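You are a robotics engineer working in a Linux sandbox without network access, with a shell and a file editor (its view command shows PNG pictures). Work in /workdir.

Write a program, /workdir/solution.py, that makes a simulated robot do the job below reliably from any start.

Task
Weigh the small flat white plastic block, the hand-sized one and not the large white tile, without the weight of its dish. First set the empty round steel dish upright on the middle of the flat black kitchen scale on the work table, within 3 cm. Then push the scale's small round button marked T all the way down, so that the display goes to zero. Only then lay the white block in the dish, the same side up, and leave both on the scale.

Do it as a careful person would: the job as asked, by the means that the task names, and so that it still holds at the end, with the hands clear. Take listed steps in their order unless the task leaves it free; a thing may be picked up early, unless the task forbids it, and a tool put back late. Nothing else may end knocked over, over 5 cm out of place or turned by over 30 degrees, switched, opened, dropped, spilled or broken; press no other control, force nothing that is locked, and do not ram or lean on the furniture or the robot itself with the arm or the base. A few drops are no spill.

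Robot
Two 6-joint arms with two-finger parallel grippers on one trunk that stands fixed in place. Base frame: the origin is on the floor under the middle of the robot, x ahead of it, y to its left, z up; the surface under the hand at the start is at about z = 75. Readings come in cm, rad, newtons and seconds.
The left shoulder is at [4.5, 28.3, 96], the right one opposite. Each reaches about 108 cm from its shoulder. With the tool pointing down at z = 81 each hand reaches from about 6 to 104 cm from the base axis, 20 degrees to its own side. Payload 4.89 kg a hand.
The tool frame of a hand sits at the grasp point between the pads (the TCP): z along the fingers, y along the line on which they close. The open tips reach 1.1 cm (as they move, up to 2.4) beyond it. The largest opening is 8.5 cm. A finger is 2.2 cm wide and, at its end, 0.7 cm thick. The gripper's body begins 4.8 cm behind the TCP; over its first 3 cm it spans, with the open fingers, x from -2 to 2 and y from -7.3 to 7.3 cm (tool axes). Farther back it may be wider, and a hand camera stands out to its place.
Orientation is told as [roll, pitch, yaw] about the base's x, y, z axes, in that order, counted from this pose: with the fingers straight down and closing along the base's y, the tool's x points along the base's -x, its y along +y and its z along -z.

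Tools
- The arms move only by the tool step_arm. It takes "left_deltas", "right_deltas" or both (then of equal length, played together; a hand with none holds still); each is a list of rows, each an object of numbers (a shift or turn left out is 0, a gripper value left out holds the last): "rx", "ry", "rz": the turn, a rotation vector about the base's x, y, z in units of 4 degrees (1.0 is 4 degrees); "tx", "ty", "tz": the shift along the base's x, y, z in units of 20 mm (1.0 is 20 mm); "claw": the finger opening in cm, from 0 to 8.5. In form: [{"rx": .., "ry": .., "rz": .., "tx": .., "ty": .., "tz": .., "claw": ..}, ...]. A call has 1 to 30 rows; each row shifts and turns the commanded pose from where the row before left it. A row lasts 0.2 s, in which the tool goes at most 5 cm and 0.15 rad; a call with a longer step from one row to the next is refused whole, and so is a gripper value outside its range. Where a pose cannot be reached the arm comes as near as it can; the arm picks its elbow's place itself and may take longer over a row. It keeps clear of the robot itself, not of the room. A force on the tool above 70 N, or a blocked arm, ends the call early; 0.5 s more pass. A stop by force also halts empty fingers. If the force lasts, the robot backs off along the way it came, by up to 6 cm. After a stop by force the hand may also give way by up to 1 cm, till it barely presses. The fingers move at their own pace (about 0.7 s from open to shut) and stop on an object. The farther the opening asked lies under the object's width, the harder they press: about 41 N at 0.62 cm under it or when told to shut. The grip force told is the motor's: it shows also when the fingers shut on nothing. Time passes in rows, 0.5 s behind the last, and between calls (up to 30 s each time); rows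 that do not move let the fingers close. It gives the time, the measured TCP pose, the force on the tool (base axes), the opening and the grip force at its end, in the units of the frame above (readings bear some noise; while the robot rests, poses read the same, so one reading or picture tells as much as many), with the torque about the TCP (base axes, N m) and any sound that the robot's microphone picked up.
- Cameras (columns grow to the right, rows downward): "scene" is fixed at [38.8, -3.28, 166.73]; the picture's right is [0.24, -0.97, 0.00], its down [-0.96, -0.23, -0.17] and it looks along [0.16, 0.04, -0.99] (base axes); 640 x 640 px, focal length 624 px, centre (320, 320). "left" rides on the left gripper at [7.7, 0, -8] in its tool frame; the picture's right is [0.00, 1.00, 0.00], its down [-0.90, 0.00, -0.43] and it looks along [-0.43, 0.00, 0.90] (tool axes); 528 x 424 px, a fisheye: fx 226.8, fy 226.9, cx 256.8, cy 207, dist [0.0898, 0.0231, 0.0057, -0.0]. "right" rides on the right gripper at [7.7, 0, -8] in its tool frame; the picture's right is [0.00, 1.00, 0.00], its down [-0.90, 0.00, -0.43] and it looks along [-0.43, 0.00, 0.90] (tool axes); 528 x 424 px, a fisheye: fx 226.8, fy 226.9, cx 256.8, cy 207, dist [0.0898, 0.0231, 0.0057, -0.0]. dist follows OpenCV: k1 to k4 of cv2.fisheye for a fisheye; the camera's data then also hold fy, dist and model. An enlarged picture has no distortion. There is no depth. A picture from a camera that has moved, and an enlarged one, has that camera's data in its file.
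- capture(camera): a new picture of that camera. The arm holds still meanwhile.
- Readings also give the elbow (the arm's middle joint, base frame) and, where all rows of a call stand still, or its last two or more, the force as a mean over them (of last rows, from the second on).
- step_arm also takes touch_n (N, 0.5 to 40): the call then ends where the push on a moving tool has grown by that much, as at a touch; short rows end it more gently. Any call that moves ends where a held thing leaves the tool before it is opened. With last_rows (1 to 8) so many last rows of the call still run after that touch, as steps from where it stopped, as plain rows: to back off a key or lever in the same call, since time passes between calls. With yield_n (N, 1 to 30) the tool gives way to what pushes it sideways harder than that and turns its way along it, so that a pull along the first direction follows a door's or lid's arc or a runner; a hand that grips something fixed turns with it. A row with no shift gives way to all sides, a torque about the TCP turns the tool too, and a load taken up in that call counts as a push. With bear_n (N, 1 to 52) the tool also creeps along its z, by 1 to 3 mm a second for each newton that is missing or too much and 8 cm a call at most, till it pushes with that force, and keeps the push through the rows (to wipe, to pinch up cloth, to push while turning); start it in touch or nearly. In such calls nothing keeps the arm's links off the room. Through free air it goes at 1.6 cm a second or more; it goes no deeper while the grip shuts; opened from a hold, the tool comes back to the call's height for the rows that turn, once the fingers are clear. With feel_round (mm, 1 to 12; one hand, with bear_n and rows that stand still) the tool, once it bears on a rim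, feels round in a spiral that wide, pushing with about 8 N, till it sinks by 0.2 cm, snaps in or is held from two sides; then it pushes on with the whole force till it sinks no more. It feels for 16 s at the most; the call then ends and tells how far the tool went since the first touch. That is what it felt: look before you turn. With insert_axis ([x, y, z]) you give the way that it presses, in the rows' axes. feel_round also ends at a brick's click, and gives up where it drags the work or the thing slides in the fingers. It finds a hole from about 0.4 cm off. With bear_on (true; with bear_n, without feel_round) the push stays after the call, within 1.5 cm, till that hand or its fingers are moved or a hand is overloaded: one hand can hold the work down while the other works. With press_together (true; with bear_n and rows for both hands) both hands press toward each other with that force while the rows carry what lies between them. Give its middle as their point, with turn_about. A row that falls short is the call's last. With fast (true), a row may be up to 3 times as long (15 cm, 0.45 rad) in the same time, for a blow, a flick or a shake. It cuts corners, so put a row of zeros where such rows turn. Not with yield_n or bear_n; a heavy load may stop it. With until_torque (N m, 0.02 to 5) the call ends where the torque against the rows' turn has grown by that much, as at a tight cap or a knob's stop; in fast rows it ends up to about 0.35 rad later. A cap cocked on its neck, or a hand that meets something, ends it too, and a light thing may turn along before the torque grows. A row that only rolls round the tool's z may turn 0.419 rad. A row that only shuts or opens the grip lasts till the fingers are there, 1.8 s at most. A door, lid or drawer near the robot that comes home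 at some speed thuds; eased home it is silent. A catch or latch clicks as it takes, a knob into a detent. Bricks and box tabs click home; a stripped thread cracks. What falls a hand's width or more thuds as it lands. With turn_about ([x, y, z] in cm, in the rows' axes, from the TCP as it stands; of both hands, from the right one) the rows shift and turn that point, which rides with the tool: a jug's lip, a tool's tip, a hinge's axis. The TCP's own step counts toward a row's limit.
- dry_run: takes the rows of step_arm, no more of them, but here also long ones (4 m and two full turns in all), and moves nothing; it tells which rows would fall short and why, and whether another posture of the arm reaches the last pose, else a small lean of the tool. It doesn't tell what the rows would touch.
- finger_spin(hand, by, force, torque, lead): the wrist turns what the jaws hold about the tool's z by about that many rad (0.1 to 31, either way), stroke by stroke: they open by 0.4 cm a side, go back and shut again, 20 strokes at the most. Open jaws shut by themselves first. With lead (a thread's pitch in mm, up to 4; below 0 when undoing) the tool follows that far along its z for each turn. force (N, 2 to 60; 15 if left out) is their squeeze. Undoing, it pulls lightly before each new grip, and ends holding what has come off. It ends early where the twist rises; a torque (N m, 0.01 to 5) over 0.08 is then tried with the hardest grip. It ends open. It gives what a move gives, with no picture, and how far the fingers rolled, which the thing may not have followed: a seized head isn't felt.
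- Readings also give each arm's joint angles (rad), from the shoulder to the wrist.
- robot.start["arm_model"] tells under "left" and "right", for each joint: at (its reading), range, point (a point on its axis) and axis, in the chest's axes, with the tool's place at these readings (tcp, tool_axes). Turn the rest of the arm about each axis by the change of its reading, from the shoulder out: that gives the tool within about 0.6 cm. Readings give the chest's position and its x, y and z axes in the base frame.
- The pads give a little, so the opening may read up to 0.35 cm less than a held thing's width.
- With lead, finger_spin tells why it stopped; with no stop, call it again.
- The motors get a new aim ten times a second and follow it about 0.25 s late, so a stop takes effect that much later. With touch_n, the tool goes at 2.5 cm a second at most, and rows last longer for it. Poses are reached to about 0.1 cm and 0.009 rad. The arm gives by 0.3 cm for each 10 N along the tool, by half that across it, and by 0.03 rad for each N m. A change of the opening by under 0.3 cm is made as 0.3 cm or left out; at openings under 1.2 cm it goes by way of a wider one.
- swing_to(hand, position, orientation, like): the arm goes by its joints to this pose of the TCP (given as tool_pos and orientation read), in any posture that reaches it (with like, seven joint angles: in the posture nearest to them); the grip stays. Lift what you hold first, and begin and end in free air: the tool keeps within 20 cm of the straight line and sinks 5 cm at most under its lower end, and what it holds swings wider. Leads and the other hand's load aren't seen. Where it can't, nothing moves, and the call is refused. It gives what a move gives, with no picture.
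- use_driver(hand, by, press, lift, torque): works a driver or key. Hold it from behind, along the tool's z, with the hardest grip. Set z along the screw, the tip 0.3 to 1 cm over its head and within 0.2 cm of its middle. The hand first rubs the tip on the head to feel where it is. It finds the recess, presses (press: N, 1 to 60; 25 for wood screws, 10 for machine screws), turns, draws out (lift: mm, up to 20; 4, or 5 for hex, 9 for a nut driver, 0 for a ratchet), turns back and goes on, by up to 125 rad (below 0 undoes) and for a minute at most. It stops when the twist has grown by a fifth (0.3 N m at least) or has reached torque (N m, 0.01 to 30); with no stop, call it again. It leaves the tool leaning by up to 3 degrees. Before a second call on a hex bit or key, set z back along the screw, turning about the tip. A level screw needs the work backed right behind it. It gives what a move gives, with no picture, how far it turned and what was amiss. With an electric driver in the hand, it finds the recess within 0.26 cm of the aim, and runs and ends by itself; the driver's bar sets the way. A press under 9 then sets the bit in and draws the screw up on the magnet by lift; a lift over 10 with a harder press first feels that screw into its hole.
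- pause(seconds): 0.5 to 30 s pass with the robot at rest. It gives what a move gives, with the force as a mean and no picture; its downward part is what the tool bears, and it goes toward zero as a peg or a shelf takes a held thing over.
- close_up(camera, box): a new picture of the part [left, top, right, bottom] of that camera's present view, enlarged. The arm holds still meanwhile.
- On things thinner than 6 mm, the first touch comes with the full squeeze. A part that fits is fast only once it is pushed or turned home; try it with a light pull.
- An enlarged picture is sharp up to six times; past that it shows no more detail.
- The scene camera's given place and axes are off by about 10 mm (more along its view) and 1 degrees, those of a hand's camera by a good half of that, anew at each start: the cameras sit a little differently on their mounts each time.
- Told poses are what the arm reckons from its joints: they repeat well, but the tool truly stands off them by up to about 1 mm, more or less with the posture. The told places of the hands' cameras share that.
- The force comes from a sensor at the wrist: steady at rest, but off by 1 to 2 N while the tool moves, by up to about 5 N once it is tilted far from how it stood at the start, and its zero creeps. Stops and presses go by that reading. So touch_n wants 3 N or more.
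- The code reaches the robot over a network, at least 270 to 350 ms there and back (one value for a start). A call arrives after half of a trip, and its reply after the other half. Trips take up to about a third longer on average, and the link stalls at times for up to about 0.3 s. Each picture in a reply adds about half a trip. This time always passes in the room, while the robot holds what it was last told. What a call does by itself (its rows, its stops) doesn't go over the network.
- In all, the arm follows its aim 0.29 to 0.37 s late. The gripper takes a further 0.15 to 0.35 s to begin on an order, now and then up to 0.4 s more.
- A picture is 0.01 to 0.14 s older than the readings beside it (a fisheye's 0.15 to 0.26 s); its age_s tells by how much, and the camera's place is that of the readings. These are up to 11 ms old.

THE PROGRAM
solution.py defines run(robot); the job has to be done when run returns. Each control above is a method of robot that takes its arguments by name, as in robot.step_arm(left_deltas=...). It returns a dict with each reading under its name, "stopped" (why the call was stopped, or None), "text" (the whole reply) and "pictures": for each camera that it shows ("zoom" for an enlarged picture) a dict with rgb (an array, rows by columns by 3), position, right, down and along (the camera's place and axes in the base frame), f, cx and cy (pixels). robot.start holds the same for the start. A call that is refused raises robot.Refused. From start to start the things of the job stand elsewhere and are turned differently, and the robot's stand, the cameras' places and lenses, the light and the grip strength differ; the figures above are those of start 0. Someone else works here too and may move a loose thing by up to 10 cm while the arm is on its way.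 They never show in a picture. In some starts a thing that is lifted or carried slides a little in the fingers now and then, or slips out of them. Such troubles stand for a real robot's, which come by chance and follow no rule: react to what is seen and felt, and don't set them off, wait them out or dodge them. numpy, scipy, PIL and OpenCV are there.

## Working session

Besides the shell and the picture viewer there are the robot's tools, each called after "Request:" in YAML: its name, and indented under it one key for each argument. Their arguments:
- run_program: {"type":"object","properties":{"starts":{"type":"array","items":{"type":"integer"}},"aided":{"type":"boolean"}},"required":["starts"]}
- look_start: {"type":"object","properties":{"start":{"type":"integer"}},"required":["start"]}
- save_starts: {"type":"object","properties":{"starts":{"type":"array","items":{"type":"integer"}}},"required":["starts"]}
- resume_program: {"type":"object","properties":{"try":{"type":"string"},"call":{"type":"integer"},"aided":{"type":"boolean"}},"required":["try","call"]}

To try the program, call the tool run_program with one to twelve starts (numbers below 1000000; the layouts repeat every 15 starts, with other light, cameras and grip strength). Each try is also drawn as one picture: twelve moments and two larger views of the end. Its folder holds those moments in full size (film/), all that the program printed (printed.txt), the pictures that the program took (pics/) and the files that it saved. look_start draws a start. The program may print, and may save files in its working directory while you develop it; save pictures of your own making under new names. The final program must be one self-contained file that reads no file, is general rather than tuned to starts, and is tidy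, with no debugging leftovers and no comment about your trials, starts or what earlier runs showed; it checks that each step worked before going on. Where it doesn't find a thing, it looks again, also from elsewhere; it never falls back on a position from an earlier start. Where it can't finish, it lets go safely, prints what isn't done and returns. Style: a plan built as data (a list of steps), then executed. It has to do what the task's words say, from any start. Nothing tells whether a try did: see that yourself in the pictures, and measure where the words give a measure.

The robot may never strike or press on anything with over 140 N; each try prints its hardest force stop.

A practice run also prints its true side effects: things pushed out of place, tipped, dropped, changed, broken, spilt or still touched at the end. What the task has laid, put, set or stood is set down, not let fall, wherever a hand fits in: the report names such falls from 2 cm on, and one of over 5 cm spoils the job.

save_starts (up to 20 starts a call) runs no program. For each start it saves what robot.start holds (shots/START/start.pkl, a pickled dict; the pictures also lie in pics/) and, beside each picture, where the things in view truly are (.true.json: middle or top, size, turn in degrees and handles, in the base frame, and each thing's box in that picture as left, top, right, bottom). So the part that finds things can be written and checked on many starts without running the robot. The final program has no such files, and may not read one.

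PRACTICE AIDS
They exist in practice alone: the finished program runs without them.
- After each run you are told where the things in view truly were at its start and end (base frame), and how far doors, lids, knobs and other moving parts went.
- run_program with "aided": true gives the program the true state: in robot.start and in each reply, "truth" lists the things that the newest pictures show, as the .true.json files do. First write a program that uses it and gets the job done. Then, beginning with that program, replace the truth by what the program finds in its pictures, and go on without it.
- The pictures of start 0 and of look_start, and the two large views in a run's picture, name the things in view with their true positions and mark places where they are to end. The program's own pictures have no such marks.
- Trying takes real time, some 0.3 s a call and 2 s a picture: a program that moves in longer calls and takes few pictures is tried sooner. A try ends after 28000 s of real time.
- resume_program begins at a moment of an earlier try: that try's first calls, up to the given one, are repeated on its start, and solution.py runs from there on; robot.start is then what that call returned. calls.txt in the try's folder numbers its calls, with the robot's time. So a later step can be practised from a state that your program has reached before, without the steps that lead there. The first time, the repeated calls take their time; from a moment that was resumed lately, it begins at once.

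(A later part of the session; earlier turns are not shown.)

Request:
run_program:
  starts: [40,43,45,46,47,48,49,50,51,52,54,55]
  aided: true

```text
start 40: the program ran to its end; ended at 219 s after 92 calls; force stops 0; side effects: none; picture: runs/012_start40/film.png
truly, at the start (base frame, cm): steel parts dish middle [62.0, -5.1, 77.1], turned 86.0 degrees; kitchen scale pan top [67.8, 14.0, 76.8], turned -90.0 degrees; kitchen scale tare button middle [57.4, 8.5, 76.9], slid to -0.0 (shut 0.0, open 0.2); white plastic block middle [57.0, -31.0, 75.7], turned -178.0 degrees; dish top [62.0, -5.1, 76.4], turned 86.0 degrees; laptop tray middle [73.2, -23.8, 98.5], turned to -0.0 degrees (shut 0.0, open 40.0); tray side clamp middle [69.0, -44.1, 97.6], slid to 0.0 (shut 0.0, open 6.4); lens locker door middle [65.6, -23.3, 82.7], turned to 0.0 degrees (shut 0.0, open 100.0); aluminium lens locker middle [72.2, -24.6, 83.1], turned -90.0 degrees; tray side clamp middle [69.1, -3.5, 97.6], slid to 0.0 (shut 0.0, open 6.4); steel test disc middle [61.4, -39.6, 75.1], turned -70.0 degrees; kitchen scale middle [66.0, 14.0, 75.9], turned -90.0 degrees; stop screw middle [58.7, -47.8, 77.9], turned -90.0 degrees; steel tag middle [82.7, 40.1, 75.5], turned -73.0 degrees; steel tag middle [82.7, 46.7, 75.5], turned -84.0 degrees; white backing tile middle [69.2, -59.4, 78.0], turned -90.0 degrees
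truly, at the end (base frame, cm): steel parts dish middle [67.5, 14.0, 78.9], turned 84.0 degrees; kitchen scale pan top [67.8, 14.0, 76.8], turned -90.0 degrees; kitchen scale tare button middle [57.4, 8.5, 76.9], slid to -0.0 (shut 0.0, open 0.2); white plastic block middle [67.4, 14.3, 79.8], turned 75.0 degrees; dish top [67.5, 14.0, 78.2], turned 84.0 degrees; kitchen scale middle [66.0, 14.0, 75.9], turned -90.0 degrees; tray side clamp middle [69.1, -3.5, 97.6], slid to 0.0 (shut 0.0, open 6.4); tray side clamp middle [69.0, -44.1, 97.6], slid to 0.0 (shut 0.0, open 6.4); stop screw middle [58.7, -47.8, 77.9], turned -90.0 degrees
truly, parts that move: kitchen scale tare button slides from 0 (shut) to 2 (open) mm: -0 at the start, -0 to 2 on the way, -0 at the end; laptop tray turns from 0 (shut) to 40 (open) degrees: -0 at the start, -0 to -0 on the way, -0 at the end; tray side clamp slides from 0 (shut) to 64 (open) mm: 0 at the start, 0 to 0 on the way, 0 at the end; lens locker door turns from 0 (shut) to 100 (open) degrees: 0 at the start, 0 to 0 on the way, 0 at the end; next design key slides from 0 (shut) to 2 (open) mm: -0 at the start, -0 to -0 on the way, -0 at the end; mark key slides from 0 (shut) to 2 (open) mm: -0 at the start, -0 to -0 on the way, -0 at the end; laptop lid turns from 0 (shut) to 120 (open) degrees: 106 at the start, 106 to 106 on the way, 106 at the end; frame key slides from 0 (shut) to 2 (open) mm: -0 at the start, -0 to -0 on the way, -0 at the end
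Done: the block lies in the dish on the tared scale.

start 43: the program ran to its end; ended at 203 s after 93 calls; force stops 0; side effects: none; picture: runs/012_start43/film.png
truly, at the start (base frame, cm): steel parts dish middle [57.8, -5.7, 77.1], turned 179.0 degrees; kitchen scale pan top [62.8, 14.0, 76.8], turned -90.0 degrees; kitchen scale tare button middle [52.4, 8.5, 76.9], slid to -0.0 (shut 0.0, open 0.2); white plastic block middle [50.0, -31.9, 75.7], turned 0.0 degrees; dish top [57.8, -5.7, 76.4], turned 179.0 degrees; laptop tray middle [68.2, -23.8, 98.5], turned to -0.0 degrees (shut 0.0, open 40.0); tray side clamp middle [64.0, -44.1, 97.6], slid to 0.0 (shut 0.0, open 6.4); lens locker door middle [60.6, -23.3, 82.7], turned to 0.0 degrees (shut 0.0, open 100.0); aluminium lens locker middle [67.2, -24.6, 83.1], turned -90.0 degrees; tray side clamp middle [64.1, -3.5, 97.6], slid to 0.0 (shut 0.0, open 6.4); kitchen scale middle [61.0, 14.0, 75.9], turned -90.0 degrees; steel test disc middle [56.4, -39.6, 75.1], turned -70.0 degrees; stop screw middle [53.7, -47.8, 77.9], turned -90.0 degrees; coiled motor lead middle [79.2, -37.3, 77.3], turned -90.0 degrees; laptop middle [87.0, 17.5, 75.9], turned -90.0 degrees; steel tag middle [77.7, 40.1, 75.5], turned -73.0 degrees
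truly, at the end (base frame, cm): steel parts dish middle [62.5, 13.9, 78.9], turned 179.0 degrees; kitchen scale pan top [62.8, 14.0, 76.8], turned -90.0 degrees; kitchen scale tare button middle [52.4, 8.5, 76.9], slid to -0.0 (shut 0.0, open 0.2); white plastic block middle [62.6, 13.7, 79.8], turned -88.0 degrees; dish top [62.5, 13.9, 78.2], turned 179.0 degrees; kitchen scale middle [61.0, 14.0, 75.9], turned -90.0 degrees; tray side clamp middle [64.1, -3.5, 97.6], slid to 0.0 (shut 0.0, open 6.4); lens cap middle [62.2, -62.1, 109.0], turned -90.0 degrees; tray side clamp middle [64.0, -44.1, 97.6], slid to 0.0 (shut 0.0, open 6.4); stop screw middle [53.7, -47.8, 77.9], turned -90.0 degrees; steel test disc middle [56.4, -39.6, 75.1], turned -70.0 degrees
truly, parts that move: kitchen scale tare button slides from 0 (shut) to 2 (open) mm: -0 at the start, -0 to 2 on the way, -0 at the end; laptop tray turns from 0 (shut) to 40 (open) degrees: -0 at the start, -0 to -0 on the way, -0 at the end; tray side clamp slides from 0 (shut) to 64 (open) mm: 0 at the start, 0 to 0 on the way, 0 at the end; lens locker door turns from 0 (shut) to 100 (open) degrees: 0 at the start, 0 to 0 on the way, 0 at the end; next design key slides from 0 (shut) to 2 (open) mm: -0 at the start, -0 to -0 on the way, -0 at the end; mark key slides from 0 (shut) to 2 (open) mm: -0 at the start, -0 to -0 on the way, -0 at the end; frame key slides from 0 (shut) to 2 (open) mm: -0 at the start, -0 to -0 on the way, -0 at the end; stop key slides from 0 (shut) to 2 (open) mm: -0 at the start, -0 to -0 on the way, -0 at the end
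Done: the block lies in the dish on the tared scale.

start 45: the program ran to its end; ended at 71 s after 29 calls; force stops 0; side effects: none; picture: runs/012_start45/film.png
truly, at the start (base frame, cm): steel parts dish middle [61.6, -6.7, 77.1], turned 178.0 degrees; kitchen scale pan top [67.8, 14.0, 76.8], turned -90.0 degrees; kitchen scale tare button middle [57.4, 8.5, 76.9], slid to -0.0 (shut 0.0, open 0.2); white plastic block middle [57.6, -25.3, 75.7], turned 10.0 degrees; dish top [61.6, -6.7, 76.4], turned 178.0 degrees; laptop tray middle [73.2, -23.8, 98.5], turned to -0.0 degrees (shut 0.0, open 40.0); lens locker door middle [65.6, -23.3, 82.7], turned to 0.0 degrees (shut 0.0, open 100.0); tray side clamp middle [69.1, -3.5, 97.6], slid to 0.0 (shut 0.0, open 6.4); aluminium lens locker middle [72.2, -24.6, 83.1], turned -90.0 degrees; tray side clamp middle [69.0, -44.1, 97.6], slid to 0.0 (shut 0.0, open 6.4); steel test disc middle [61.4, -39.6, 75.1], turned -70.0 degrees; kitchen scale middle [66.0, 14.0, 75.9], turned -90.0 degrees; stop screw middle [58.7, -47.8, 77.9], turned -90.0 degrees; steel tag middle [82.7, 40.1, 75.5], turned -73.0 degrees; steel tag middle [82.7, 46.7, 75.5], turned -84.0 degrees; tray of blanks middle [87.5, 46.5, 75.7], turned -90.0 degrees
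truly, at the end (base frame, cm): steel parts dish middle [68.1, -7.3, 77.1], turned 179.0 degrees; kitchen scale pan top [67.8, 14.0, 76.8], turned -90.0 degrees; kitchen scale tare button middle [57.4, 8.5, 76.9], slid to -0.0 (shut 0.0, open 0.2); white plastic block middle [57.6, -25.3, 75.7], turned 10.0 degrees; dish top [68.1, -7.3, 76.4], turned 179.0 degrees; kitchen scale middle [66.0, 14.0, 75.9], turned -90.0 degrees; tray side clamp middle [69.1, -3.5, 97.6], slid to 0.0 (shut 0.0, open 6.4); tray side clamp middle [69.0, -44.1, 97.6], slid to 0.0 (shut 0.0, open 6.4); stop screw middle [58.7, -47.8, 77.9], turned -90.0 degrees
truly, parts that move: kitchen scale tare button slides from 0 (shut) to 2 (open) mm: -0 at the start, -0 to -0 on the way, -0 at the end; laptop tray turns from 0 (shut) to 40 (open) degrees: -0 at the start, -0 to -0 on the way, -0 at the end; lens locker door turns from 0 (shut) to 100 (open) degrees: 0 at the start, 0 to 0 on the way, 0 at the end; tray side clamp slides from 0 (shut) to 64 (open) mm: 0 at the start, 0 to 0 on the way, 0 at the end; next design key slides from 0 (shut) to 2 (open) mm: -0 at the start, -0 to -0 on the way, -0 at the end; mark key slides from 0 (shut) to 2 (open) mm: -0 at the start, -0 to -0 on the way, -0 at the end; laptop lid turns from 0 (shut) to 120 (open) degrees: 106 at the start, 106 to 106 on the way, 106 at the end; frame key slides from 0 (shut) to 2 (open) mm: -0 at the start, -0 to -0 on the way, -0 at the end
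While trying to set the dish on the middle of the scale: the dish is not where it was.
While trying to set the dish on the middle of the scale: there is no clear way for the hand.
While trying to set the dish on the middle of the scale: there is no clear way for the hand.
While trying to set the dish on the middle of the scale: there is no clear way for the hand.
While trying to set the dish on the middle of the scale: there is no clear way for the hand.
While trying to set the dish on the middle of the scale: there is no clear way for the hand.
Not done: set the dish on the middle of the scale; push T so that the display shows zero; slide the block to where the fingers fit round it; lay the block in the dish; take the hand clear and see that all still holds

start 46: the program ran to its end; ended at 188 s after 81 calls; force stops 0; side effects: none; picture: runs/012_start46/film.png
truly, at the start (base frame, cm): steel parts dish middle [65.5, 5.0, 77.1], turned -90.0 degrees; kitchen scale pan top [72.8, 24.0, 76.8], turned -90.0 degrees; kitchen scale tare button middle [62.4, 18.5, 76.9], slid to -0.0 (shut 0.0, open 0.2); white plastic block middle [61.3, -22.9, 75.7], turned 91.0 degrees; dish top [65.5, 5.0, 76.4], turned -90.0 degrees; laptop tray middle [78.2, -13.8, 98.5], turned to -0.0 degrees (shut 0.0, open 40.0); lens locker door middle [70.6, -13.3, 82.7], turned to 0.0 degrees (shut 0.0, open 100.0); tray side clamp middle [74.1, 6.5, 97.6], slid to 0.0 (shut 0.0, open 6.4); kitchen scale middle [71.0, 24.0, 75.9], turned -90.0 degrees; aluminium lens locker middle [77.2, -14.6, 83.1], turned -90.0 degrees; steel test disc middle [66.4, -29.6, 75.1], turned -70.0 degrees; stop screw middle [63.7, -37.8, 77.9], turned -90.0 degrees; motor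 lead middle [80.6, -27.2, 75.6]; lens cap middle [72.2, -52.1, 109.0], turned -90.0 degrees
truly, at the end (base frame, cm): steel parts dish middle [72.5, 23.7, 78.9], turned -93.0 degrees; kitchen scale pan top [72.8, 24.0, 76.8], turned -90.0 degrees; kitchen scale tare button middle [62.4, 18.5, 76.9], slid to -0.0 (shut 0.0, open 0.2); white plastic block middle [72.4, 24.0, 79.7], turned 99.0 degrees; dish top [72.5, 23.7, 78.2], turned -93.0 degrees; tray side clamp middle [74.1, 6.5, 97.6], slid to 0.0 (shut 0.0, open 6.4); kitchen scale middle [71.0, 24.0, 75.9], turned -90.0 degrees; lens cap middle [72.2, -52.1, 109.0], turned -90.0 degrees
truly, parts that move: kitchen scale tare button slides from 0 (shut) to 2 (open) mm: -0 at the start, -0 to 2 on the way, -0 at the end; laptop tray turns from 0 (shut) to 40 (open) degrees: -0 at the start, -0 to -0 on the way, -0 at the end; lens locker door turns from 0 (shut) to 100 (open) degrees: 0 at the start, 0 to 0 on the way, 0 at the end; tray side clamp slides from 0 (shut) to 64 (open) mm: 0 at the start, 0 to 0 on the way, 0 at the end; next design key slides from 0 (shut) to 2 (open) mm: -0 at the start, -0 to -0 on the way, -0 at the end; mark key slides from 0 (shut) to 2 (open) mm: -0 at the start, -0 to -0 on the way, -0 at the end; laptop lid turns from 0 (shut) to 120 (open) degrees: 106 at the start, 106 to 106 on the way, 106 at the end; frame key slides from 0 (shut) to 2 (open) mm: -0 at the start, -0 to -0 on the way, -0 at the end
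Done: the block lies in the dish on the tared scale.

start 47: the program ran to its end; ended at 189 s after 84 calls; force stops 0; side effects: none; picture: runs/012_start47/film.png
truly, at the start (base frame, cm): steel parts dish middle [70.7, -0.3, 77.1], turned 83.0 degrees; kitchen scale pan top [72.8, 19.0, 76.8], turned -90.0 degrees; kitchen scale tare button middle [62.4, 13.5, 76.9], slid to -0.0 (shut 0.0, open 0.2); white plastic block middle [63.1, -23.2, 75.7], turned -90.0 degrees; dish top [70.7, -0.3, 76.4], turned 83.0 degrees; laptop tray middle [78.2, -18.8, 98.5], turned to -0.0 degrees (shut 0.0, open 40.0); lens locker door middle [70.6, -18.3, 82.7], turned to 0.0 degrees (shut 0.0, open 100.0); kitchen scale middle [71.0, 19.0, 75.9], turned -90.0 degrees; tray side clamp middle [74.0, -39.1, 97.6], slid to 0.0 (shut 0.0, open 6.4); tray side clamp middle [74.1, 1.5, 97.6], slid to 0.0 (shut 0.0, open 6.4); aluminium lens locker middle [77.2, -19.6, 83.1], turned -90.0 degrees; steel test disc middle [66.4, -34.6, 75.1], turned -70.0 degrees; stop screw middle [63.7, -42.8, 77.9], turned -90.0 degrees; steel tag middle [87.7, 45.1, 75.5], turned -73.0 degrees; motor lead middle [80.6, -32.2, 75.6]; steel tag middle [87.7, 51.7, 75.5], turned -84.0 degrees
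truly, at the end (base frame, cm): steel parts dish middle [72.3, 19.0, 78.9], turned 86.0 degrees; kitchen scale pan top [72.8, 19.0, 76.8], turned -90.0 degrees; kitchen scale tare button middle [62.4, 13.5, 76.9], slid to -0.0 (shut 0.0, open 0.2); white plastic block middle [72.4, 18.8, 79.7], turned -81.0 degrees; dish top [72.3, 19.0, 78.2], turned 86.0 degrees; tray side clamp middle [74.1, 1.5, 97.6], slid to 0.0 (shut 0.0, open 6.4); kitchen scale middle [71.0, 19.0, 75.9], turned -90.0 degrees
truly, parts that move: kitchen scale tare button slides from 0 (shut) to 2 (open) mm: -0 at the start, -0 to 2 on the way, -0 at the end; laptop tray turns from 0 (shut) to 40 (open) degrees: -0 at the start, -0 to -0 on the way, -0 at the end; lens locker door turns from 0 (shut) to 100 (open) degrees: 0 at the start, 0 to 0 on the way, 0 at the end; tray side clamp slides from 0 (shut) to 64 (open) mm: 0 at the start, 0 to 0 on the way, 0 at the end; laptop lid turns from 0 (shut) to 120 (open) degrees: 106 at the start, 106 to 106 on the way, 106 at the end; next design key slides from 0 (shut) to 2 (open) mm: -0 at the start, -0 to -0 on the way, -0 at the end; mark key slides from 0 (shut) to 2 (open) mm: -0 at the start, -0 to -0 on the way, -0 at the end; frame key slides from 0 (shut) to 2 (open) mm: -0 at the start, -0 to -0 on the way, -0 at the end
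Done: the block lies in the dish on the tared scale.

start 48: the program ran to its end; ended at 199 s after 88 calls; force stops 0; side effects: none; picture: runs/012_start48/film.png
truly, at the start (base frame, cm): steel parts dish middle [60.5, -5.0, 77.1], turned -90.0 degrees; kitchen scale pan top [67.8, 14.0, 76.8], turned -90.0 degrees; kitchen scale tare button middle [57.4, 8.5, 76.9], slid to -0.0 (shut 0.0, open 0.2); white plastic block middle [57.2, -23.4, 75.7], turned -23.0 degrees; dish top [60.5, -5.0, 76.4], turned -90.0 degrees; laptop tray middle [73.2, -23.8, 98.5], turned to -0.0 degrees (shut 0.0, open 40.0); tray side clamp middle [69.0, -44.1, 97.6], slid to 0.0 (shut 0.0, open 6.4); lens locker door middle [65.6, -23.3, 82.7], turned to 0.0 degrees (shut 0.0, open 100.0); aluminium lens locker middle [72.2, -24.6, 83.1], turned -90.0 degrees; steel test disc middle [61.4, -39.6, 75.1], turned -70.0 degrees; tray side clamp middle [69.1, -3.5, 97.6], slid to 0.0 (shut 0.0, open 6.4); stop screw middle [58.7, -47.8, 77.9], turned -90.0 degrees; motor lead middle [75.6, -37.2, 75.6]; coiled motor lead middle [84.2, -37.3, 77.3], turned -90.0 degrees; kitchen scale middle [66.0, 14.0, 75.9], turned -90.0 degrees; white backing tile middle [69.2, -59.4, 78.0], turned -90.0 degrees
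truly, at the end (base frame, cm): steel parts dish middle [67.3, 13.8, 78.9], turned -94.0 degrees; kitchen scale pan top [67.8, 14.0, 76.8], turned -90.0 degrees; kitchen scale tare button middle [57.4, 8.5, 76.9], slid to -0.0 (shut 0.0, open 0.2); white plastic block middle [67.4, 13.6, 79.7], turned -105.0 degrees; dish top [67.3, 13.8, 78.2], turned -94.0 degrees; kitchen scale middle [66.0, 14.0, 75.9], turned -90.0 degrees; tray side clamp middle [69.1, -3.5, 97.6], slid to 0.0 (shut 0.0, open 6.4); tray side clamp middle [69.0, -44.1, 97.6], slid to 0.0 (shut 0.0, open 6.4); stop screw middle [58.7, -47.8, 77.9], turned -90.0 degrees
truly, parts that move: kitchen scale tare button slides from 0 (shut) to 2 (open) mm: -0 at the start, -0 to 2 on the way, -0 at the end; laptop tray turns from 0 (shut) to 40 (open) degrees: -0 at the start, -0 to -0 on the way, -0 at the end; tray side clamp slides from 0 (shut) to 64 (open) mm: 0 at the start, 0 to 0 on the way, 0 at the end; lens locker door turns from 0 (shut) to 100 (open) degrees: 0 at the start, 0 to 0 on the way, 0 at the end; next design key slides from 0 (shut) to 2 (open) mm: -0 at the start, -0 to -0 on the way, -0 at the end; mark key slides from 0 (shut) to 2 (open) mm: -0 at the start, -0 to -0 on the way, -0 at the end; laptop lid turns from 0 (shut) to 120 (open) degrees: 106 at the start, 106 to 106 on the way, 106 at the end; frame key slides from 0 (shut) to 2 (open) mm: -0 at the start, -0 to -0 on the way, -0 at the end
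Done: the block lies in the dish on the tared scale.

start 49: the program ran to its end; ended at 190 s after 81 calls; force stops 0; side effects: none; picture: runs/012_start49/film.png
truly, at the start (base frame, cm): steel parts dish middle [65.6, -0.3, 77.1], turned -14.0 degrees; kitchen scale pan top [67.8, 19.0, 76.8], turned -90.0 degrees; kitchen scale tare button middle [57.4, 13.5, 76.9], slid to -0.0 (shut 0.0, open 0.2); white plastic block middle [58.1, -23.2, 75.7], turned -90.0 degrees; dish top [65.6, -0.3, 76.4], turned -14.0 degrees; tray side clamp middle [69.0, -39.1, 97.6], slid to 0.0 (shut 0.0, open 6.4); laptop tray middle [73.2, -18.8, 98.5], turned to -0.0 degrees (shut 0.0, open 40.0); lens locker door middle [65.6, -18.3, 82.7], turned to 0.0 degrees (shut 0.0, open 100.0); lens cap middle [67.2, -57.1, 109.0], turned -90.0 degrees; aluminium lens locker middle [72.2, -19.6, 83.1], turned -90.0 degrees; stop screw middle [58.7, -42.8, 77.9], turned -90.0 degrees; steel test disc middle [61.4, -34.6, 75.1], turned -70.0 degrees; kitchen scale middle [66.0, 19.0, 75.9], turned -90.0 degrees; tray side clamp middle [69.1, 1.5, 97.6], slid to 0.0 (shut 0.0, open 6.4); coiled motor lead middle [84.2, -32.3, 77.3], turned -90.0 degrees; white backing tile middle [69.2, -54.4, 78.0], turned -90.0 degrees
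truly, at the end (base frame, cm): steel parts dish middle [67.4, 19.0, 78.9], turned -9.0 degrees; kitchen scale pan top [67.8, 19.0, 76.8], turned -90.0 degrees; kitchen scale tare button middle [57.4, 13.5, 76.9], slid to -0.0 (shut 0.0, open 0.2); white plastic block middle [67.5, 18.8, 79.7], turned -98.0 degrees; dish top [67.4, 19.0, 78.2], turned -9.0 degrees; tray side clamp middle [69.1, 1.5, 97.6], slid to 0.0 (shut 0.0, open 6.4); kitchen scale middle [66.0, 19.0, 75.9], turned -90.0 degrees; lens cap middle [67.2, -57.1, 109.0], turned -90.0 degrees; tray side clamp middle [69.0, -39.1, 97.6], slid to 0.0 (shut 0.0, open 6.4); stop screw middle [58.7, -42.8, 77.9], turned -90.0 degrees
truly, parts that move: kitchen scale tare button slides from 0 (shut) to 2 (open) mm: -0 at the start, -0 to 2 on the way, -0 at the end; tray side clamp slides from 0 (shut) to 64 (open) mm: 0 at the start, 0 to 0 on the way, 0 at the end; laptop tray turns from 0 (shut) to 40 (open) degrees: -0 at the start, -0 to -0 on the way, -0 at the end; lens locker door turns from 0 (shut) to 100 (open) degrees: 0 at the start, 0 to 0 on the way, 0 at the end; next design key slides from 0 (shut) to 2 (open) mm: -0 at the start, -0 to -0 on the way, -0 at the end; mark key slides from 0 (shut) to 2 (open) mm: -0 at the start, -0 to -0 on the way, -0 at the end; frame key slides from 0 (shut) to 2 (open) mm: -0 at the start, -0 to -0 on the way, -0 at the end; laptop lid turns from 0 (shut) to 120 (open) degrees: 106 at the start, 106 to 106 on the way, 106 at the end
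Done: the block lies in the dish on the tared scale.

start 50: the program ran to its end; ended at 195 s after 86 calls; force stops 0; side effects: none; picture: runs/012_start50/film.png
truly, at the start (base frame, cm): steel parts dish middle [60.5, 0.0, 77.1], turned -90.0 degrees; kitchen scale pan top [67.8, 19.0, 76.8], turned -90.0 degrees; kitchen scale tare button middle [57.4, 13.5, 76.9], slid to -0.0 (shut 0.0, open 0.2); white plastic block middle [56.6, -16.2, 75.7], turned 87.0 degrees; dish top [60.5, 0.0, 76.4], turned -90.0 degrees; laptop tray middle [73.2, -18.8, 98.5], turned to -0.0 degrees (shut 0.0, open 40.0); lens locker door middle [65.6, -18.3, 82.7], turned to 0.0 degrees (shut 0.0, open 100.0); tray side clamp middle [69.0, -39.1, 97.6], slid to 0.0 (shut 0.0, open 6.4); aluminium lens locker middle [72.2, -19.6, 83.1], turned -90.0 degrees; kitchen scale middle [66.0, 19.0, 75.9], turned -90.0 degrees; tray side clamp middle [69.1, 1.5, 97.6], slid to 0.0 (shut 0.0, open 6.4); spare lens middle [72.5, -18.1, 78.8], turned -90.0 degrees; steel test disc middle [61.4, -34.6, 75.1], turned -70.0 degrees; stop screw middle [58.7, -42.8, 77.9], turned -90.0 degrees; round metal plug middle [75.9, -37.0, 75.8], turned -86.0 degrees; steel tag middle [82.7, 45.1, 75.5], turned -73.0 degrees
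truly, at the end (base frame, cm): steel parts dish middle [67.5, 19.0, 78.9], turned -89.0 degrees; kitchen scale pan top [67.8, 19.0, 76.8], turned -90.0 degrees; kitchen scale tare button middle [57.4, 13.5, 76.9], slid to -0.0 (shut 0.0, open 0.2); white plastic block middle [67.4, 19.3, 79.8], turned 78.0 degrees; dish top [67.5, 19.0, 78.2], turned -89.0 degrees; tray side clamp middle [69.1, 1.5, 97.6], slid to 0.0 (shut 0.0, open 6.4); kitchen scale middle [66.0, 19.0, 75.9], turned -90.0 degrees; tray side clamp middle [69.0, -39.1, 97.6], slid to 0.0 (shut 0.0, open 6.4); stop screw middle [58.7, -42.8, 77.9], turned -90.0 degrees
truly, parts that move: kitchen scale tare button slides from 0 (shut) to 2 (open) mm: -0 at the start, -0 to 2 on the way, -0 at the end; laptop tray turns from 0 (shut) to 40 (open) degrees: -0 at the start, -0 to -0 on the way, -0 at the end; lens locker door turns from 0 (shut) to 100 (open) degrees: 0 at the start, 0 to 0 on the way, 0 at the end; tray side clamp slides from 0 (shut) to 64 (open) mm: 0 at the start, 0 to 0 on the way, 0 at the end; laptop lid turns from 0 (shut) to 120 (open) degrees: 106 at the start, 106 to 106 on the way, 106 at the end; mark key slides from 0 (shut) to 2 (open) mm: -0 at the start, -0 to -0 on the way, -0 at the end; frame key slides from 0 (shut) to 2 (open) mm: -0 at the start, -0 to -0 on the way, -0 at the end; stop key slides from 0 (shut) to 2 (open) mm: -0 at the start, -0 to -0 on the way, -0 at the end
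While trying to lay the block in the dish: the block is not where it was.
Done: the block lies in the dish on the tared scale.

start 51: the program ran to its end; ended at 73 s after 30 calls; force stops 0; side effects: none; picture: runs/012_start51/film.png
truly, at the start (base frame, cm): steel parts dish middle [64.4, -1.4, 77.1], turned -176.0 degrees; kitchen scale pan top [67.8, 19.0, 76.8], turned -90.0 degrees; kitchen scale tare button middle [57.4, 13.5, 76.9], slid to -0.0 (shut 0.0, open 0.2); white plastic block middle [57.0, -21.2, 75.7], turned -18.0 degrees; dish top [64.4, -1.4, 76.4], turned -176.0 degrees; lens locker door middle [65.6, -18.3, 82.7], turned to 0.0 degrees (shut 0.0, open 100.0); laptop tray middle [73.2, -18.8, 98.5], turned to -0.0 degrees (shut 0.0, open 40.0); tray side clamp middle [69.1, 1.5, 97.6], slid to 0.0 (shut 0.0, open 6.4); tray side clamp middle [69.0, -39.1, 97.6], slid to 0.0 (shut 0.0, open 6.4); kitchen scale middle [66.0, 19.0, 75.9], turned -90.0 degrees; aluminium lens locker middle [72.2, -19.6, 83.1], turned -90.0 degrees; steel test disc middle [61.4, -34.6, 75.1], turned -70.0 degrees; stop screw middle [58.7, -42.8, 77.9], turned -90.0 degrees; motor lead middle [75.6, -32.2, 75.6]; coiled motor lead middle [84.2, -32.3, 77.3], turned -90.0 degrees; white backing tile middle [69.2, -54.4, 78.0], turned -90.0 degrees
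truly, at the end (base frame, cm): steel parts dish middle [71.5, -2.2, 77.1], turned -176.0 degrees; kitchen scale pan top [67.8, 19.0, 76.8], turned -90.0 degrees; kitchen scale tare button middle [57.4, 13.5, 76.9], slid to -0.0 (shut 0.0, open 0.2); white plastic block middle [57.0, -21.2, 75.7], turned -18.0 degrees; dish top [71.5, -2.2, 76.4], turned -176.0 degrees; tray side clamp middle [69.1, 1.5, 97.6], slid to 0.0 (shut 0.0, open 6.4); kitchen scale middle [66.0, 19.0, 75.9], turned -90.0 degrees; tray side clamp middle [69.0, -39.1, 97.6], slid to 0.0 (shut 0.0, open 6.4); stop screw middle [58.7, -42.8, 77.9], turned -90.0 degrees
truly, parts that move: kitchen scale tare button slides from 0 (shut) to 2 (open) mm: -0 at the start, -0 to -0 on the way, -0 at the end; lens locker door turns from 0 (shut) to 100 (open) degrees: 0 at the start, 0 to 0 on the way, 0 at the end; laptop tray turns from 0 (shut) to 40 (open) degrees: -0 at the start, -0 to -0 on the way, -0 at the end; tray side clamp slides from 0 (shut) to 64 (open) mm: 0 at the start, 0 to 0 on the way, 0 at the end; next design key slides from 0 (shut) to 2 (open) mm: -0 at the start, -0 to -0 on the way, -0 at the end; mark key slides from 0 (shut) to 2 (open) mm: -0 at the start, -0 to -0 on the way, -0 at the end; laptop lid turns from 0 (shut) to 120 (open) degrees: 106 at the start, 106 to 106 on the way, 106 at the end; frame key slides from 0 (shut) to 2 (open) mm: -0 at the start, -0 to -0 on the way, -0 at the end
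While trying to set the dish on the middle of the scale: the dish is not where it was.
While trying to set the dish on the middle of the scale: there is no clear way for the hand.
While trying to set the dish on the middle of the scale: there is no clear way for the hand.
While trying to set the dish on the middle of the scale: there is no clear way for the hand.
While trying to set the dish on the middle of the scale: there is no clear way for the hand.
While trying to set the dish on the middle of the scale: there is no clear way for the hand.
Not done: set the dish on the middle of the scale; push T so that the display shows zero; slide the block to where the fingers fit round it; lay the block in the dish; take the hand clear and see that all still holds

start 52: the program ran to its end; ended at 180 s after 79 calls; force stops 0; side effects: none; picture: runs/012_start52/film.png
truly, at the start (base frame, cm): steel parts dish middle [69.1, 5.3, 77.1], turned -166.0 degrees; kitchen scale pan top [72.8, 24.0, 76.8], turned -90.0 degrees; kitchen scale tare button middle [62.4, 18.5, 76.9], slid to -0.0 (shut 0.0, open 0.2); white plastic block middle [61.7, -15.3, 75.7], turned -156.0 degrees; dish top [69.1, 5.3, 76.4], turned -166.0 degrees; tray side clamp middle [74.0, -34.1, 97.6], slid to 0.0 (shut 0.0, open 6.4); laptop tray middle [78.2, -13.8, 98.5], turned to -0.0 degrees (shut 0.0, open 40.0); lens locker door middle [70.6, -13.3, 82.7], turned to 0.0 degrees (shut 0.0, open 100.0); aluminium lens locker middle [77.2, -14.6, 83.1], turned -90.0 degrees; kitchen scale middle [71.0, 24.0, 75.9], turned -90.0 degrees; steel test disc middle [66.4, -29.6, 75.1], turned -70.0 degrees; stop screw middle [63.7, -37.8, 77.9], turned -90.0 degrees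; tray side clamp middle [74.1, 6.5, 97.6], slid to 0.0 (shut 0.0, open 6.4); coiled motor lead middle [89.2, -27.3, 77.3], turned -90.0 degrees; white backing tile middle [74.2, -49.4, 78.0], turned -90.0 degrees; laser head middle [92.1, -52.1, 116.5], slid to -0.0 (shut -10.0, open 12.0)
truly, at the end (base frame, cm): steel parts dish middle [72.5, 24.0, 78.9], turned -166.0 degrees; kitchen scale pan top [72.8, 24.0, 76.8], turned -90.0 degrees; kitchen scale tare button middle [62.4, 18.5, 76.9], slid to -0.0 (shut 0.0, open 0.2); white plastic block middle [72.4, 23.7, 79.7], turned -104.0 degrees; dish top [72.5, 24.0, 78.2], turned -166.0 degrees; tray side clamp middle [74.1, 6.5, 97.6], slid to 0.0 (shut 0.0, open 6.4); kitchen scale middle [71.0, 24.0, 75.9], turned -90.0 degrees
truly, parts that move: kitchen scale tare button slides from 0 (shut) to 2 (open) mm: -0 at the start, -0 to 2 on the way, -0 at the end; tray side clamp slides from 0 (shut) to 64 (open) mm: 0 at the start, 0 to 0 on the way, 0 at the end; laptop tray turns from 0 (shut) to 40 (open) degrees: -0 at the start, -0 to -0 on the way, -0 at the end; lens locker door turns from 0 (shut) to 100 (open) degrees: 0 at the start, 0 to 0 on the way, 0 at the end; laser head slides from -100 (shut) to 120 (open) mm: -0 at the start, -0 to -0 on the way, -0 at the end; laptop lid turns from 0 (shut) to 120 (open) degrees: 106 at the start, 106 to 106 on the way, 106 at the end; next design key slides from 0 (shut) to 2 (open) mm: -0 at the start, -0 to -0 on the way, -0 at the end; mark key slides from 0 (shut) to 2 (open) mm: -0 at the start, -0 to -0 on the way, -0 at the end
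Done: the block lies in the dish on the tared scale.

start 54: the program ran to its end; ended at 211 s after 91 calls; force stops 0; side effects: none; picture: runs/012_start54/film.png
truly, at the start (base frame, cm): steel parts dish middle [68.0, 4.4, 77.1], turned -98.0 degrees; kitchen scale pan top [67.8, 24.0, 76.8], turned -90.0 degrees; kitchen scale tare button middle [57.4, 18.5, 76.9], slid to -0.0 (shut 0.0, open 0.2); white plastic block middle [58.5, -15.1, 75.7], turned -13.0 degrees; dish top [68.0, 4.4, 76.4], turned -98.0 degrees; laptop tray middle [73.2, -13.8, 98.5], turned to -0.0 degrees (shut 0.0, open 40.0); lens locker door middle [65.6, -13.3, 82.7], turned to 0.0 degrees (shut 0.0, open 100.0); aluminium lens locker middle [72.2, -14.6, 83.1], turned -90.0 degrees; tray side clamp middle [69.1, 6.5, 97.6], slid to 0.0 (shut 0.0, open 6.4); tray side clamp middle [69.0, -34.1, 97.6], slid to 0.0 (shut 0.0, open 6.4); steel test disc middle [61.4, -29.6, 75.1], turned -70.0 degrees; stop screw middle [58.7, -37.8, 77.9], turned -90.0 degrees; kitchen scale middle [66.0, 24.0, 75.9], turned -90.0 degrees; steel tag middle [82.7, 50.1, 75.5], turned -73.0 degrees; steel tag middle [82.7, 56.7, 75.5], turned -84.0 degrees; white backing tile middle [69.2, -49.4, 78.0], turned -90.0 degrees
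truly, at the end (base frame, cm): steel parts dish middle [67.6, 24.1, 78.9], turned -103.0 degrees; kitchen scale pan top [67.8, 24.0, 76.8], turned -90.0 degrees; kitchen scale tare button middle [57.4, 18.5, 76.9], slid to -0.0 (shut 0.0, open 0.2); white plastic block middle [67.6, 23.8, 79.8], turned -94.0 degrees; dish top [67.6, 24.1, 78.2], turned -103.0 degrees; tray side clamp middle [69.1, 6.5, 97.6], slid to 0.0 (shut 0.0, open 6.4); kitchen scale middle [66.0, 24.0, 75.9], turned -90.0 degrees; stop screw middle [58.7, -37.8, 77.9], turned -90.0 degrees; tray side clamp middle [69.0, -34.1, 97.6], slid to 0.0 (shut 0.0, open 6.4)
truly, parts that move: kitchen scale tare button slides from 0 (shut) to 2 (open) mm: -0 at the start, -0 to 2 on the way, -0 at the end; laptop tray turns from 0 (shut) to 40 (open) degrees: -0 at the start, -0 to -0 on the way, -0 at the end; lens locker door turns from 0 (shut) to 100 (open) degrees: 0 at the start, 0 to 0 on the way, 0 at the end; tray side clamp slides from 0 (shut) to 64 (open) mm: 0 at the start, 0 to 0 on the way, 0 at the end; next design key slides from 0 (shut) to 2 (open) mm: -0 at the start, -0 to -0 on the way, -0 at the end; mark key slides from 0 (shut) to 2 (open) mm: -0 at the start, -0 to -0 on the way, -0 at the end; laptop lid turns from 0 (shut) to 120 (open) degrees: 106 at the start, 106 to 106 on the way, 106 at the end; frame key slides from 0 (shut) to 2 (open) mm: -0 at the start, -0 to -0 on the way, -0 at the end
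Done: the block lies in the dish on the tared scale.

start 55: the program ran to its end; ended at 208 s after 91 calls; force stops 0; side effects: none; picture: runs/012_start55/film.png
truly, at the start (base frame, cm): steel parts dish middle [62.0, -5.1, 77.1], turned 86.0 degrees; kitchen scale pan top [67.8, 14.0, 76.8], turned -90.0 degrees; kitchen scale tare button middle [57.4, 8.5, 76.9], slid to -0.0 (shut 0.0, open 0.2); white plastic block middle [57.0, -31.0, 75.7], turned -178.0 degrees; dish top [62.0, -5.1, 76.4], turned 86.0 degrees; lens locker door middle [65.6, -23.3, 82.7], turned to 0.0 degrees (shut 0.0, open 100.0); tray side clamp middle [69.1, -3.5, 97.6], slid to 0.0 (shut 0.0, open 6.4); laptop tray middle [73.2, -23.8, 98.5], turned to -0.0 degrees (shut 0.0, open 40.0); kitchen scale middle [66.0, 14.0, 75.9], turned -90.0 degrees; tray side clamp middle [69.1, -44.1, 97.6], slid to 0.0 (shut 0.0, open 6.4); aluminium lens locker middle [72.2, -24.5, 83.1], turned -90.0 degrees; steel test disc middle [61.4, -39.6, 75.1], turned -70.0 degrees; stop screw middle [58.8, -47.7, 77.9], turned -90.0 degrees; motor lead middle [75.6, -37.2, 75.6]; laptop middle [92.0, 17.5, 75.9], turned -90.0 degrees; steel tag middle [82.7, 40.1, 75.5], turned -73.0 degrees
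truly, at the end (base frame, cm): steel parts dish middle [67.4, 14.0, 78.9], turned 84.0 degrees; kitchen scale pan top [67.8, 14.0, 76.8], turned -90.0 degrees; kitchen scale tare button middle [57.4, 8.5, 76.9], slid to -0.0 (shut 0.0, open 0.2); white plastic block middle [67.4, 14.2, 79.7], turned 71.0 degrees; dish top [67.4, 14.0, 78.2], turned 84.0 degrees; kitchen scale middle [66.0, 14.0, 75.9], turned -90.0 degrees; tray side clamp middle [69.1, -3.5, 97.6], slid to 0.0 (shut 0.0, open 6.4); tray side clamp middle [69.1, -44.1, 97.6], slid to 0.0 (shut 0.0, open 6.4); stop screw middle [58.8, -47.7, 77.9], turned -90.0 degrees
truly, parts that move: kitchen scale tare button slides from 0 (shut) to 2 (open) mm: -0 at the start, -0 to 2 on the way, -0 at the end; lens locker door turns from 0 (shut) to 100 (open) degrees: 0 at the start, 0 to 0 on the way, 0 at the end; tray side clamp slides from 0 (shut) to 64 (open) mm: 0 at the start, 0 to 0 on the way, 0 at the end; laptop tray turns from 0 (shut) to 40 (open) degrees: -0 at the start, -0 to -0 on the way, -0 at the end; laptop lid turns from 0 (shut) to 120 (open) degrees: 106 at the start, 106 to 106 on the way, 106 at the end; next design key slides from 0 (shut) to 2 (open) mm: -0 at the start, -0 to -0 on the way, -0 at the end; mark key slides from 0 (shut) to 2 (open) mm: -0 at the start, -0 to -0 on the way, -0 at the end; frame key slides from 0 (shut) to 2 (open) mm: -0 at the start, -0 to -0 on the way, -0 at the end
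Done: the block lies in the dish on the tared scale.
```

```bash
cd /workdir && for s in 45 51; do grep -v '^          fit' runs/012_start$s/dev.txt | cut -c1-150 | tail -n +18; done
```

```text
   #14 picture
   #15 t31 l 8   [67.02, 10.06, 85.06] [-0.  0. -0.] F [-0.2, -0.1, 0.0] w 8.52 
   #16 picture
   #17 t35 l 12   [65.57, 12.62, 91.0] [ 0. -0. 60.] F [-0.1, 0.2, -0.1] w 8.52 
   #18 picture
      MOUNT 289 [0.01 0.05 0.07] [ 0.08 -0.21 -0.2 ]
      FIND scale [66.02 14.06 75.  ] y0 t0.1 ERR [0.02 0.06 0.  ] tilt 0
      FIND dish [61.62 -6.63 75.  ] y0 t0.0 ERR [ 0.02  0.07 -0.  ] tilt 0
      FIND block [ 57.56 -25.29  75.  ] y7 t0.0 ERR [-0.04  0.01 -0.  ] tilt 0 dyaw -0.6
      FIND locker [ 65.7  -24.55  75.  ] y-0 t0.0 
STEP set the dish on the middle of the scale
   #19 t44 l 4  3.0 [65.57, 12.61, 90.99] [ 0. -0. 60.] F [-0.2, 0.3, -0.1] w 3.04 
   #20 t48 l 15   [62.29, 1.64, 82.07] [-19. -14. -10.] F [-0.1, 0.1, 0.3] w 3.04 
   #21 picture
      fit dish 1 [61.61 -6.96 75.  ] y0 t0.0 sup 0.20 ERR [-6.49  0.34 -0.  ] tilt 0
      fit dish 1 [61.67 -6.96 75.  ] y0 t0.0 sup 0.22 ERR [-6.43  0.34 -0.  ] tilt 0
SETBACK the dish is not where it was
   #22 t50 l 6   [61.68, 2.87, 85.18] [-19. -14. -10.] F [0.3, 0.2, 0.2] w 3.04 
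STEP look again at what has moved
   #23 t52 l 6   [58.35, -5.73, 89.97] [  0. -24. -15.] F [0.3, 0.0, 0.4] w 3.04 
   #24 t55 l 4  8.5 [58.32, -5.82, 89.96] [  0. -24. -15.] F [0.0, 0.2, 0.4] w 8.52 
   #25 picture
   #26 t58 l 9   [56.09, -9.8, 88.81] [ -0. -36.  30.] F [0.5, 0.2, 0.3] w 8.52 
   #27 picture
      FIND dish [68.09 -7.29 75.  ] y-0 t0.0 ERR [-0.01  0.01 -0.  ] tilt 0
STEP set the dish on the middle of the scale
   #28 t62 l 4  3.0 [56.09, -9.79, 88.82] [ -0. -36.  30.] F [0.4, 0.0, 0.1] w 3.0 
SETBACK there is no clear way for the hand
STEP set the dish on the middle of the scale
SETBACK there is no clear way for the hand
STEP set the dish on the middle of the scale
SETBACK there is no clear way for the hand
STEP set the dish on the middle of the scale
SETBACK there is no clear way for the hand
STEP set the dish on the middle of the scale
SETBACK there is no clear way for the hand
   #29 t71 l 19   [44.02, 21.98, 102.01] [ -0. -20.   0.] F [0.4, -0.7, 0.5] w 3.0 
   #14 picture
   #15 t30 l 8   [66.86, 14.83, 85.04] [-0.  0. -0.] F [0.0, -0.3, 0.4] w 8.53 
   #16 picture
   #17 t34 l 12   [65.39, 17.48, 90.94] [-0. -0. 60.] F [0.2, -0.5, -0.3] w 8.53 
   #18 picture
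      MOUNT 515 [ 0.03 -0.53 -1.74] [0.69 0.13 0.  ]
      FIND scale [65.87 18.95 75.  ] y-0 t0.1 ERR [-0.13 -0.05  0.  ] tilt 0
      FIND dish [64.26 -1.47 75.  ] y0 t0.1 ERR [-0.14 -0.07 -0.  ] tilt 0
      FIND block [ 56.71 -21.29  75.  ] y-20 t0.0 ERR [-0.29 -0.09 -0.  ] tilt 0 dyaw 0.3
      FIND locker [ 65.49 -19.64  75.  ] y-0 t0.0 
STEP set the dish on the middle of the scale
   #19 t43 l 4  3.0 [65.4, 17.48, 90.93] [-0. -0. 60.] F [0.4, -0.5, -0.3] w 3.0 
   #20 t48 l 24   [51.72, 3.12, 90.27] [ 18.  -8. -63.] F [0.2, 0.4, 0.3] w 3.0 
   #21 t51 l 7   [56.75, -4.85, 82.22] [ 18.  -8. -62.] F [0.0, 0.0, 0.2] w 3.0 
   #22 picture
      fit dish 1 [64.05 -1.41 75.  ] y0 t0.0 sup 0.25 ERR [-7.45  0.8  -0.  ] tilt 0
      fit dish 1 [64.63 -1.74 75.  ] y-0 t0.0 sup 0.25 ERR [-6.87  0.46 -0.  ] tilt 0
SETBACK the dish is not where it was
   #23 t53 l 6   [55.68, -4.96, 85.43] [ 18.  -8. -62.] F [0.6, -0.2, -0.1] w 3.0 
STEP look again at what has moved
   #24 t56 l 8   [58.99, 2.18, 88.89] [ -0. -36. -35.] F [0.9, 1.3, -1.3] w 3.0 
   #25 t59 l 4  8.5 [58.99, 2.17, 88.92] [ -0. -36. -35.] F [1.0, 1.4, -1.5] w 8.48 
   #26 picture
   #27 t62 l 9   [57.95, -2.55, 88.94] [  0. -36.  10.] F [0.3, 0.1, 0.1] w 8.48 
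   #28 picture
      FIND dish [71.3 -2.3 75. ] y-0 t0.0 ERR [-0.2 -0.1  0. ] tilt 0
STEP set the dish on the middle of the scale
   #29 t65 l 4  3.0 [57.96, -2.54, 88.95] [  0. -36.  10.] F [0.4, -0.2, 0.2] w 2.97 
SETBACK there is no clear way for the hand
STEP set the dish on the middle of the scale
SETBACK there is no clear way for the hand
STEP set the dish on the middle of the scale
SETBACK there is no clear way for the hand
STEP set the dish on the middle of the scale
SETBACK there is no clear way for the hand
STEP set the dish on the middle of the scale
SETBACK there is no clear way for the hand
   #30 t73 l 16   [44.04, 22.03, 101.98] [ -0. -20.   0.] F [0.2, -0.6, -0.2] w 2.97 
```

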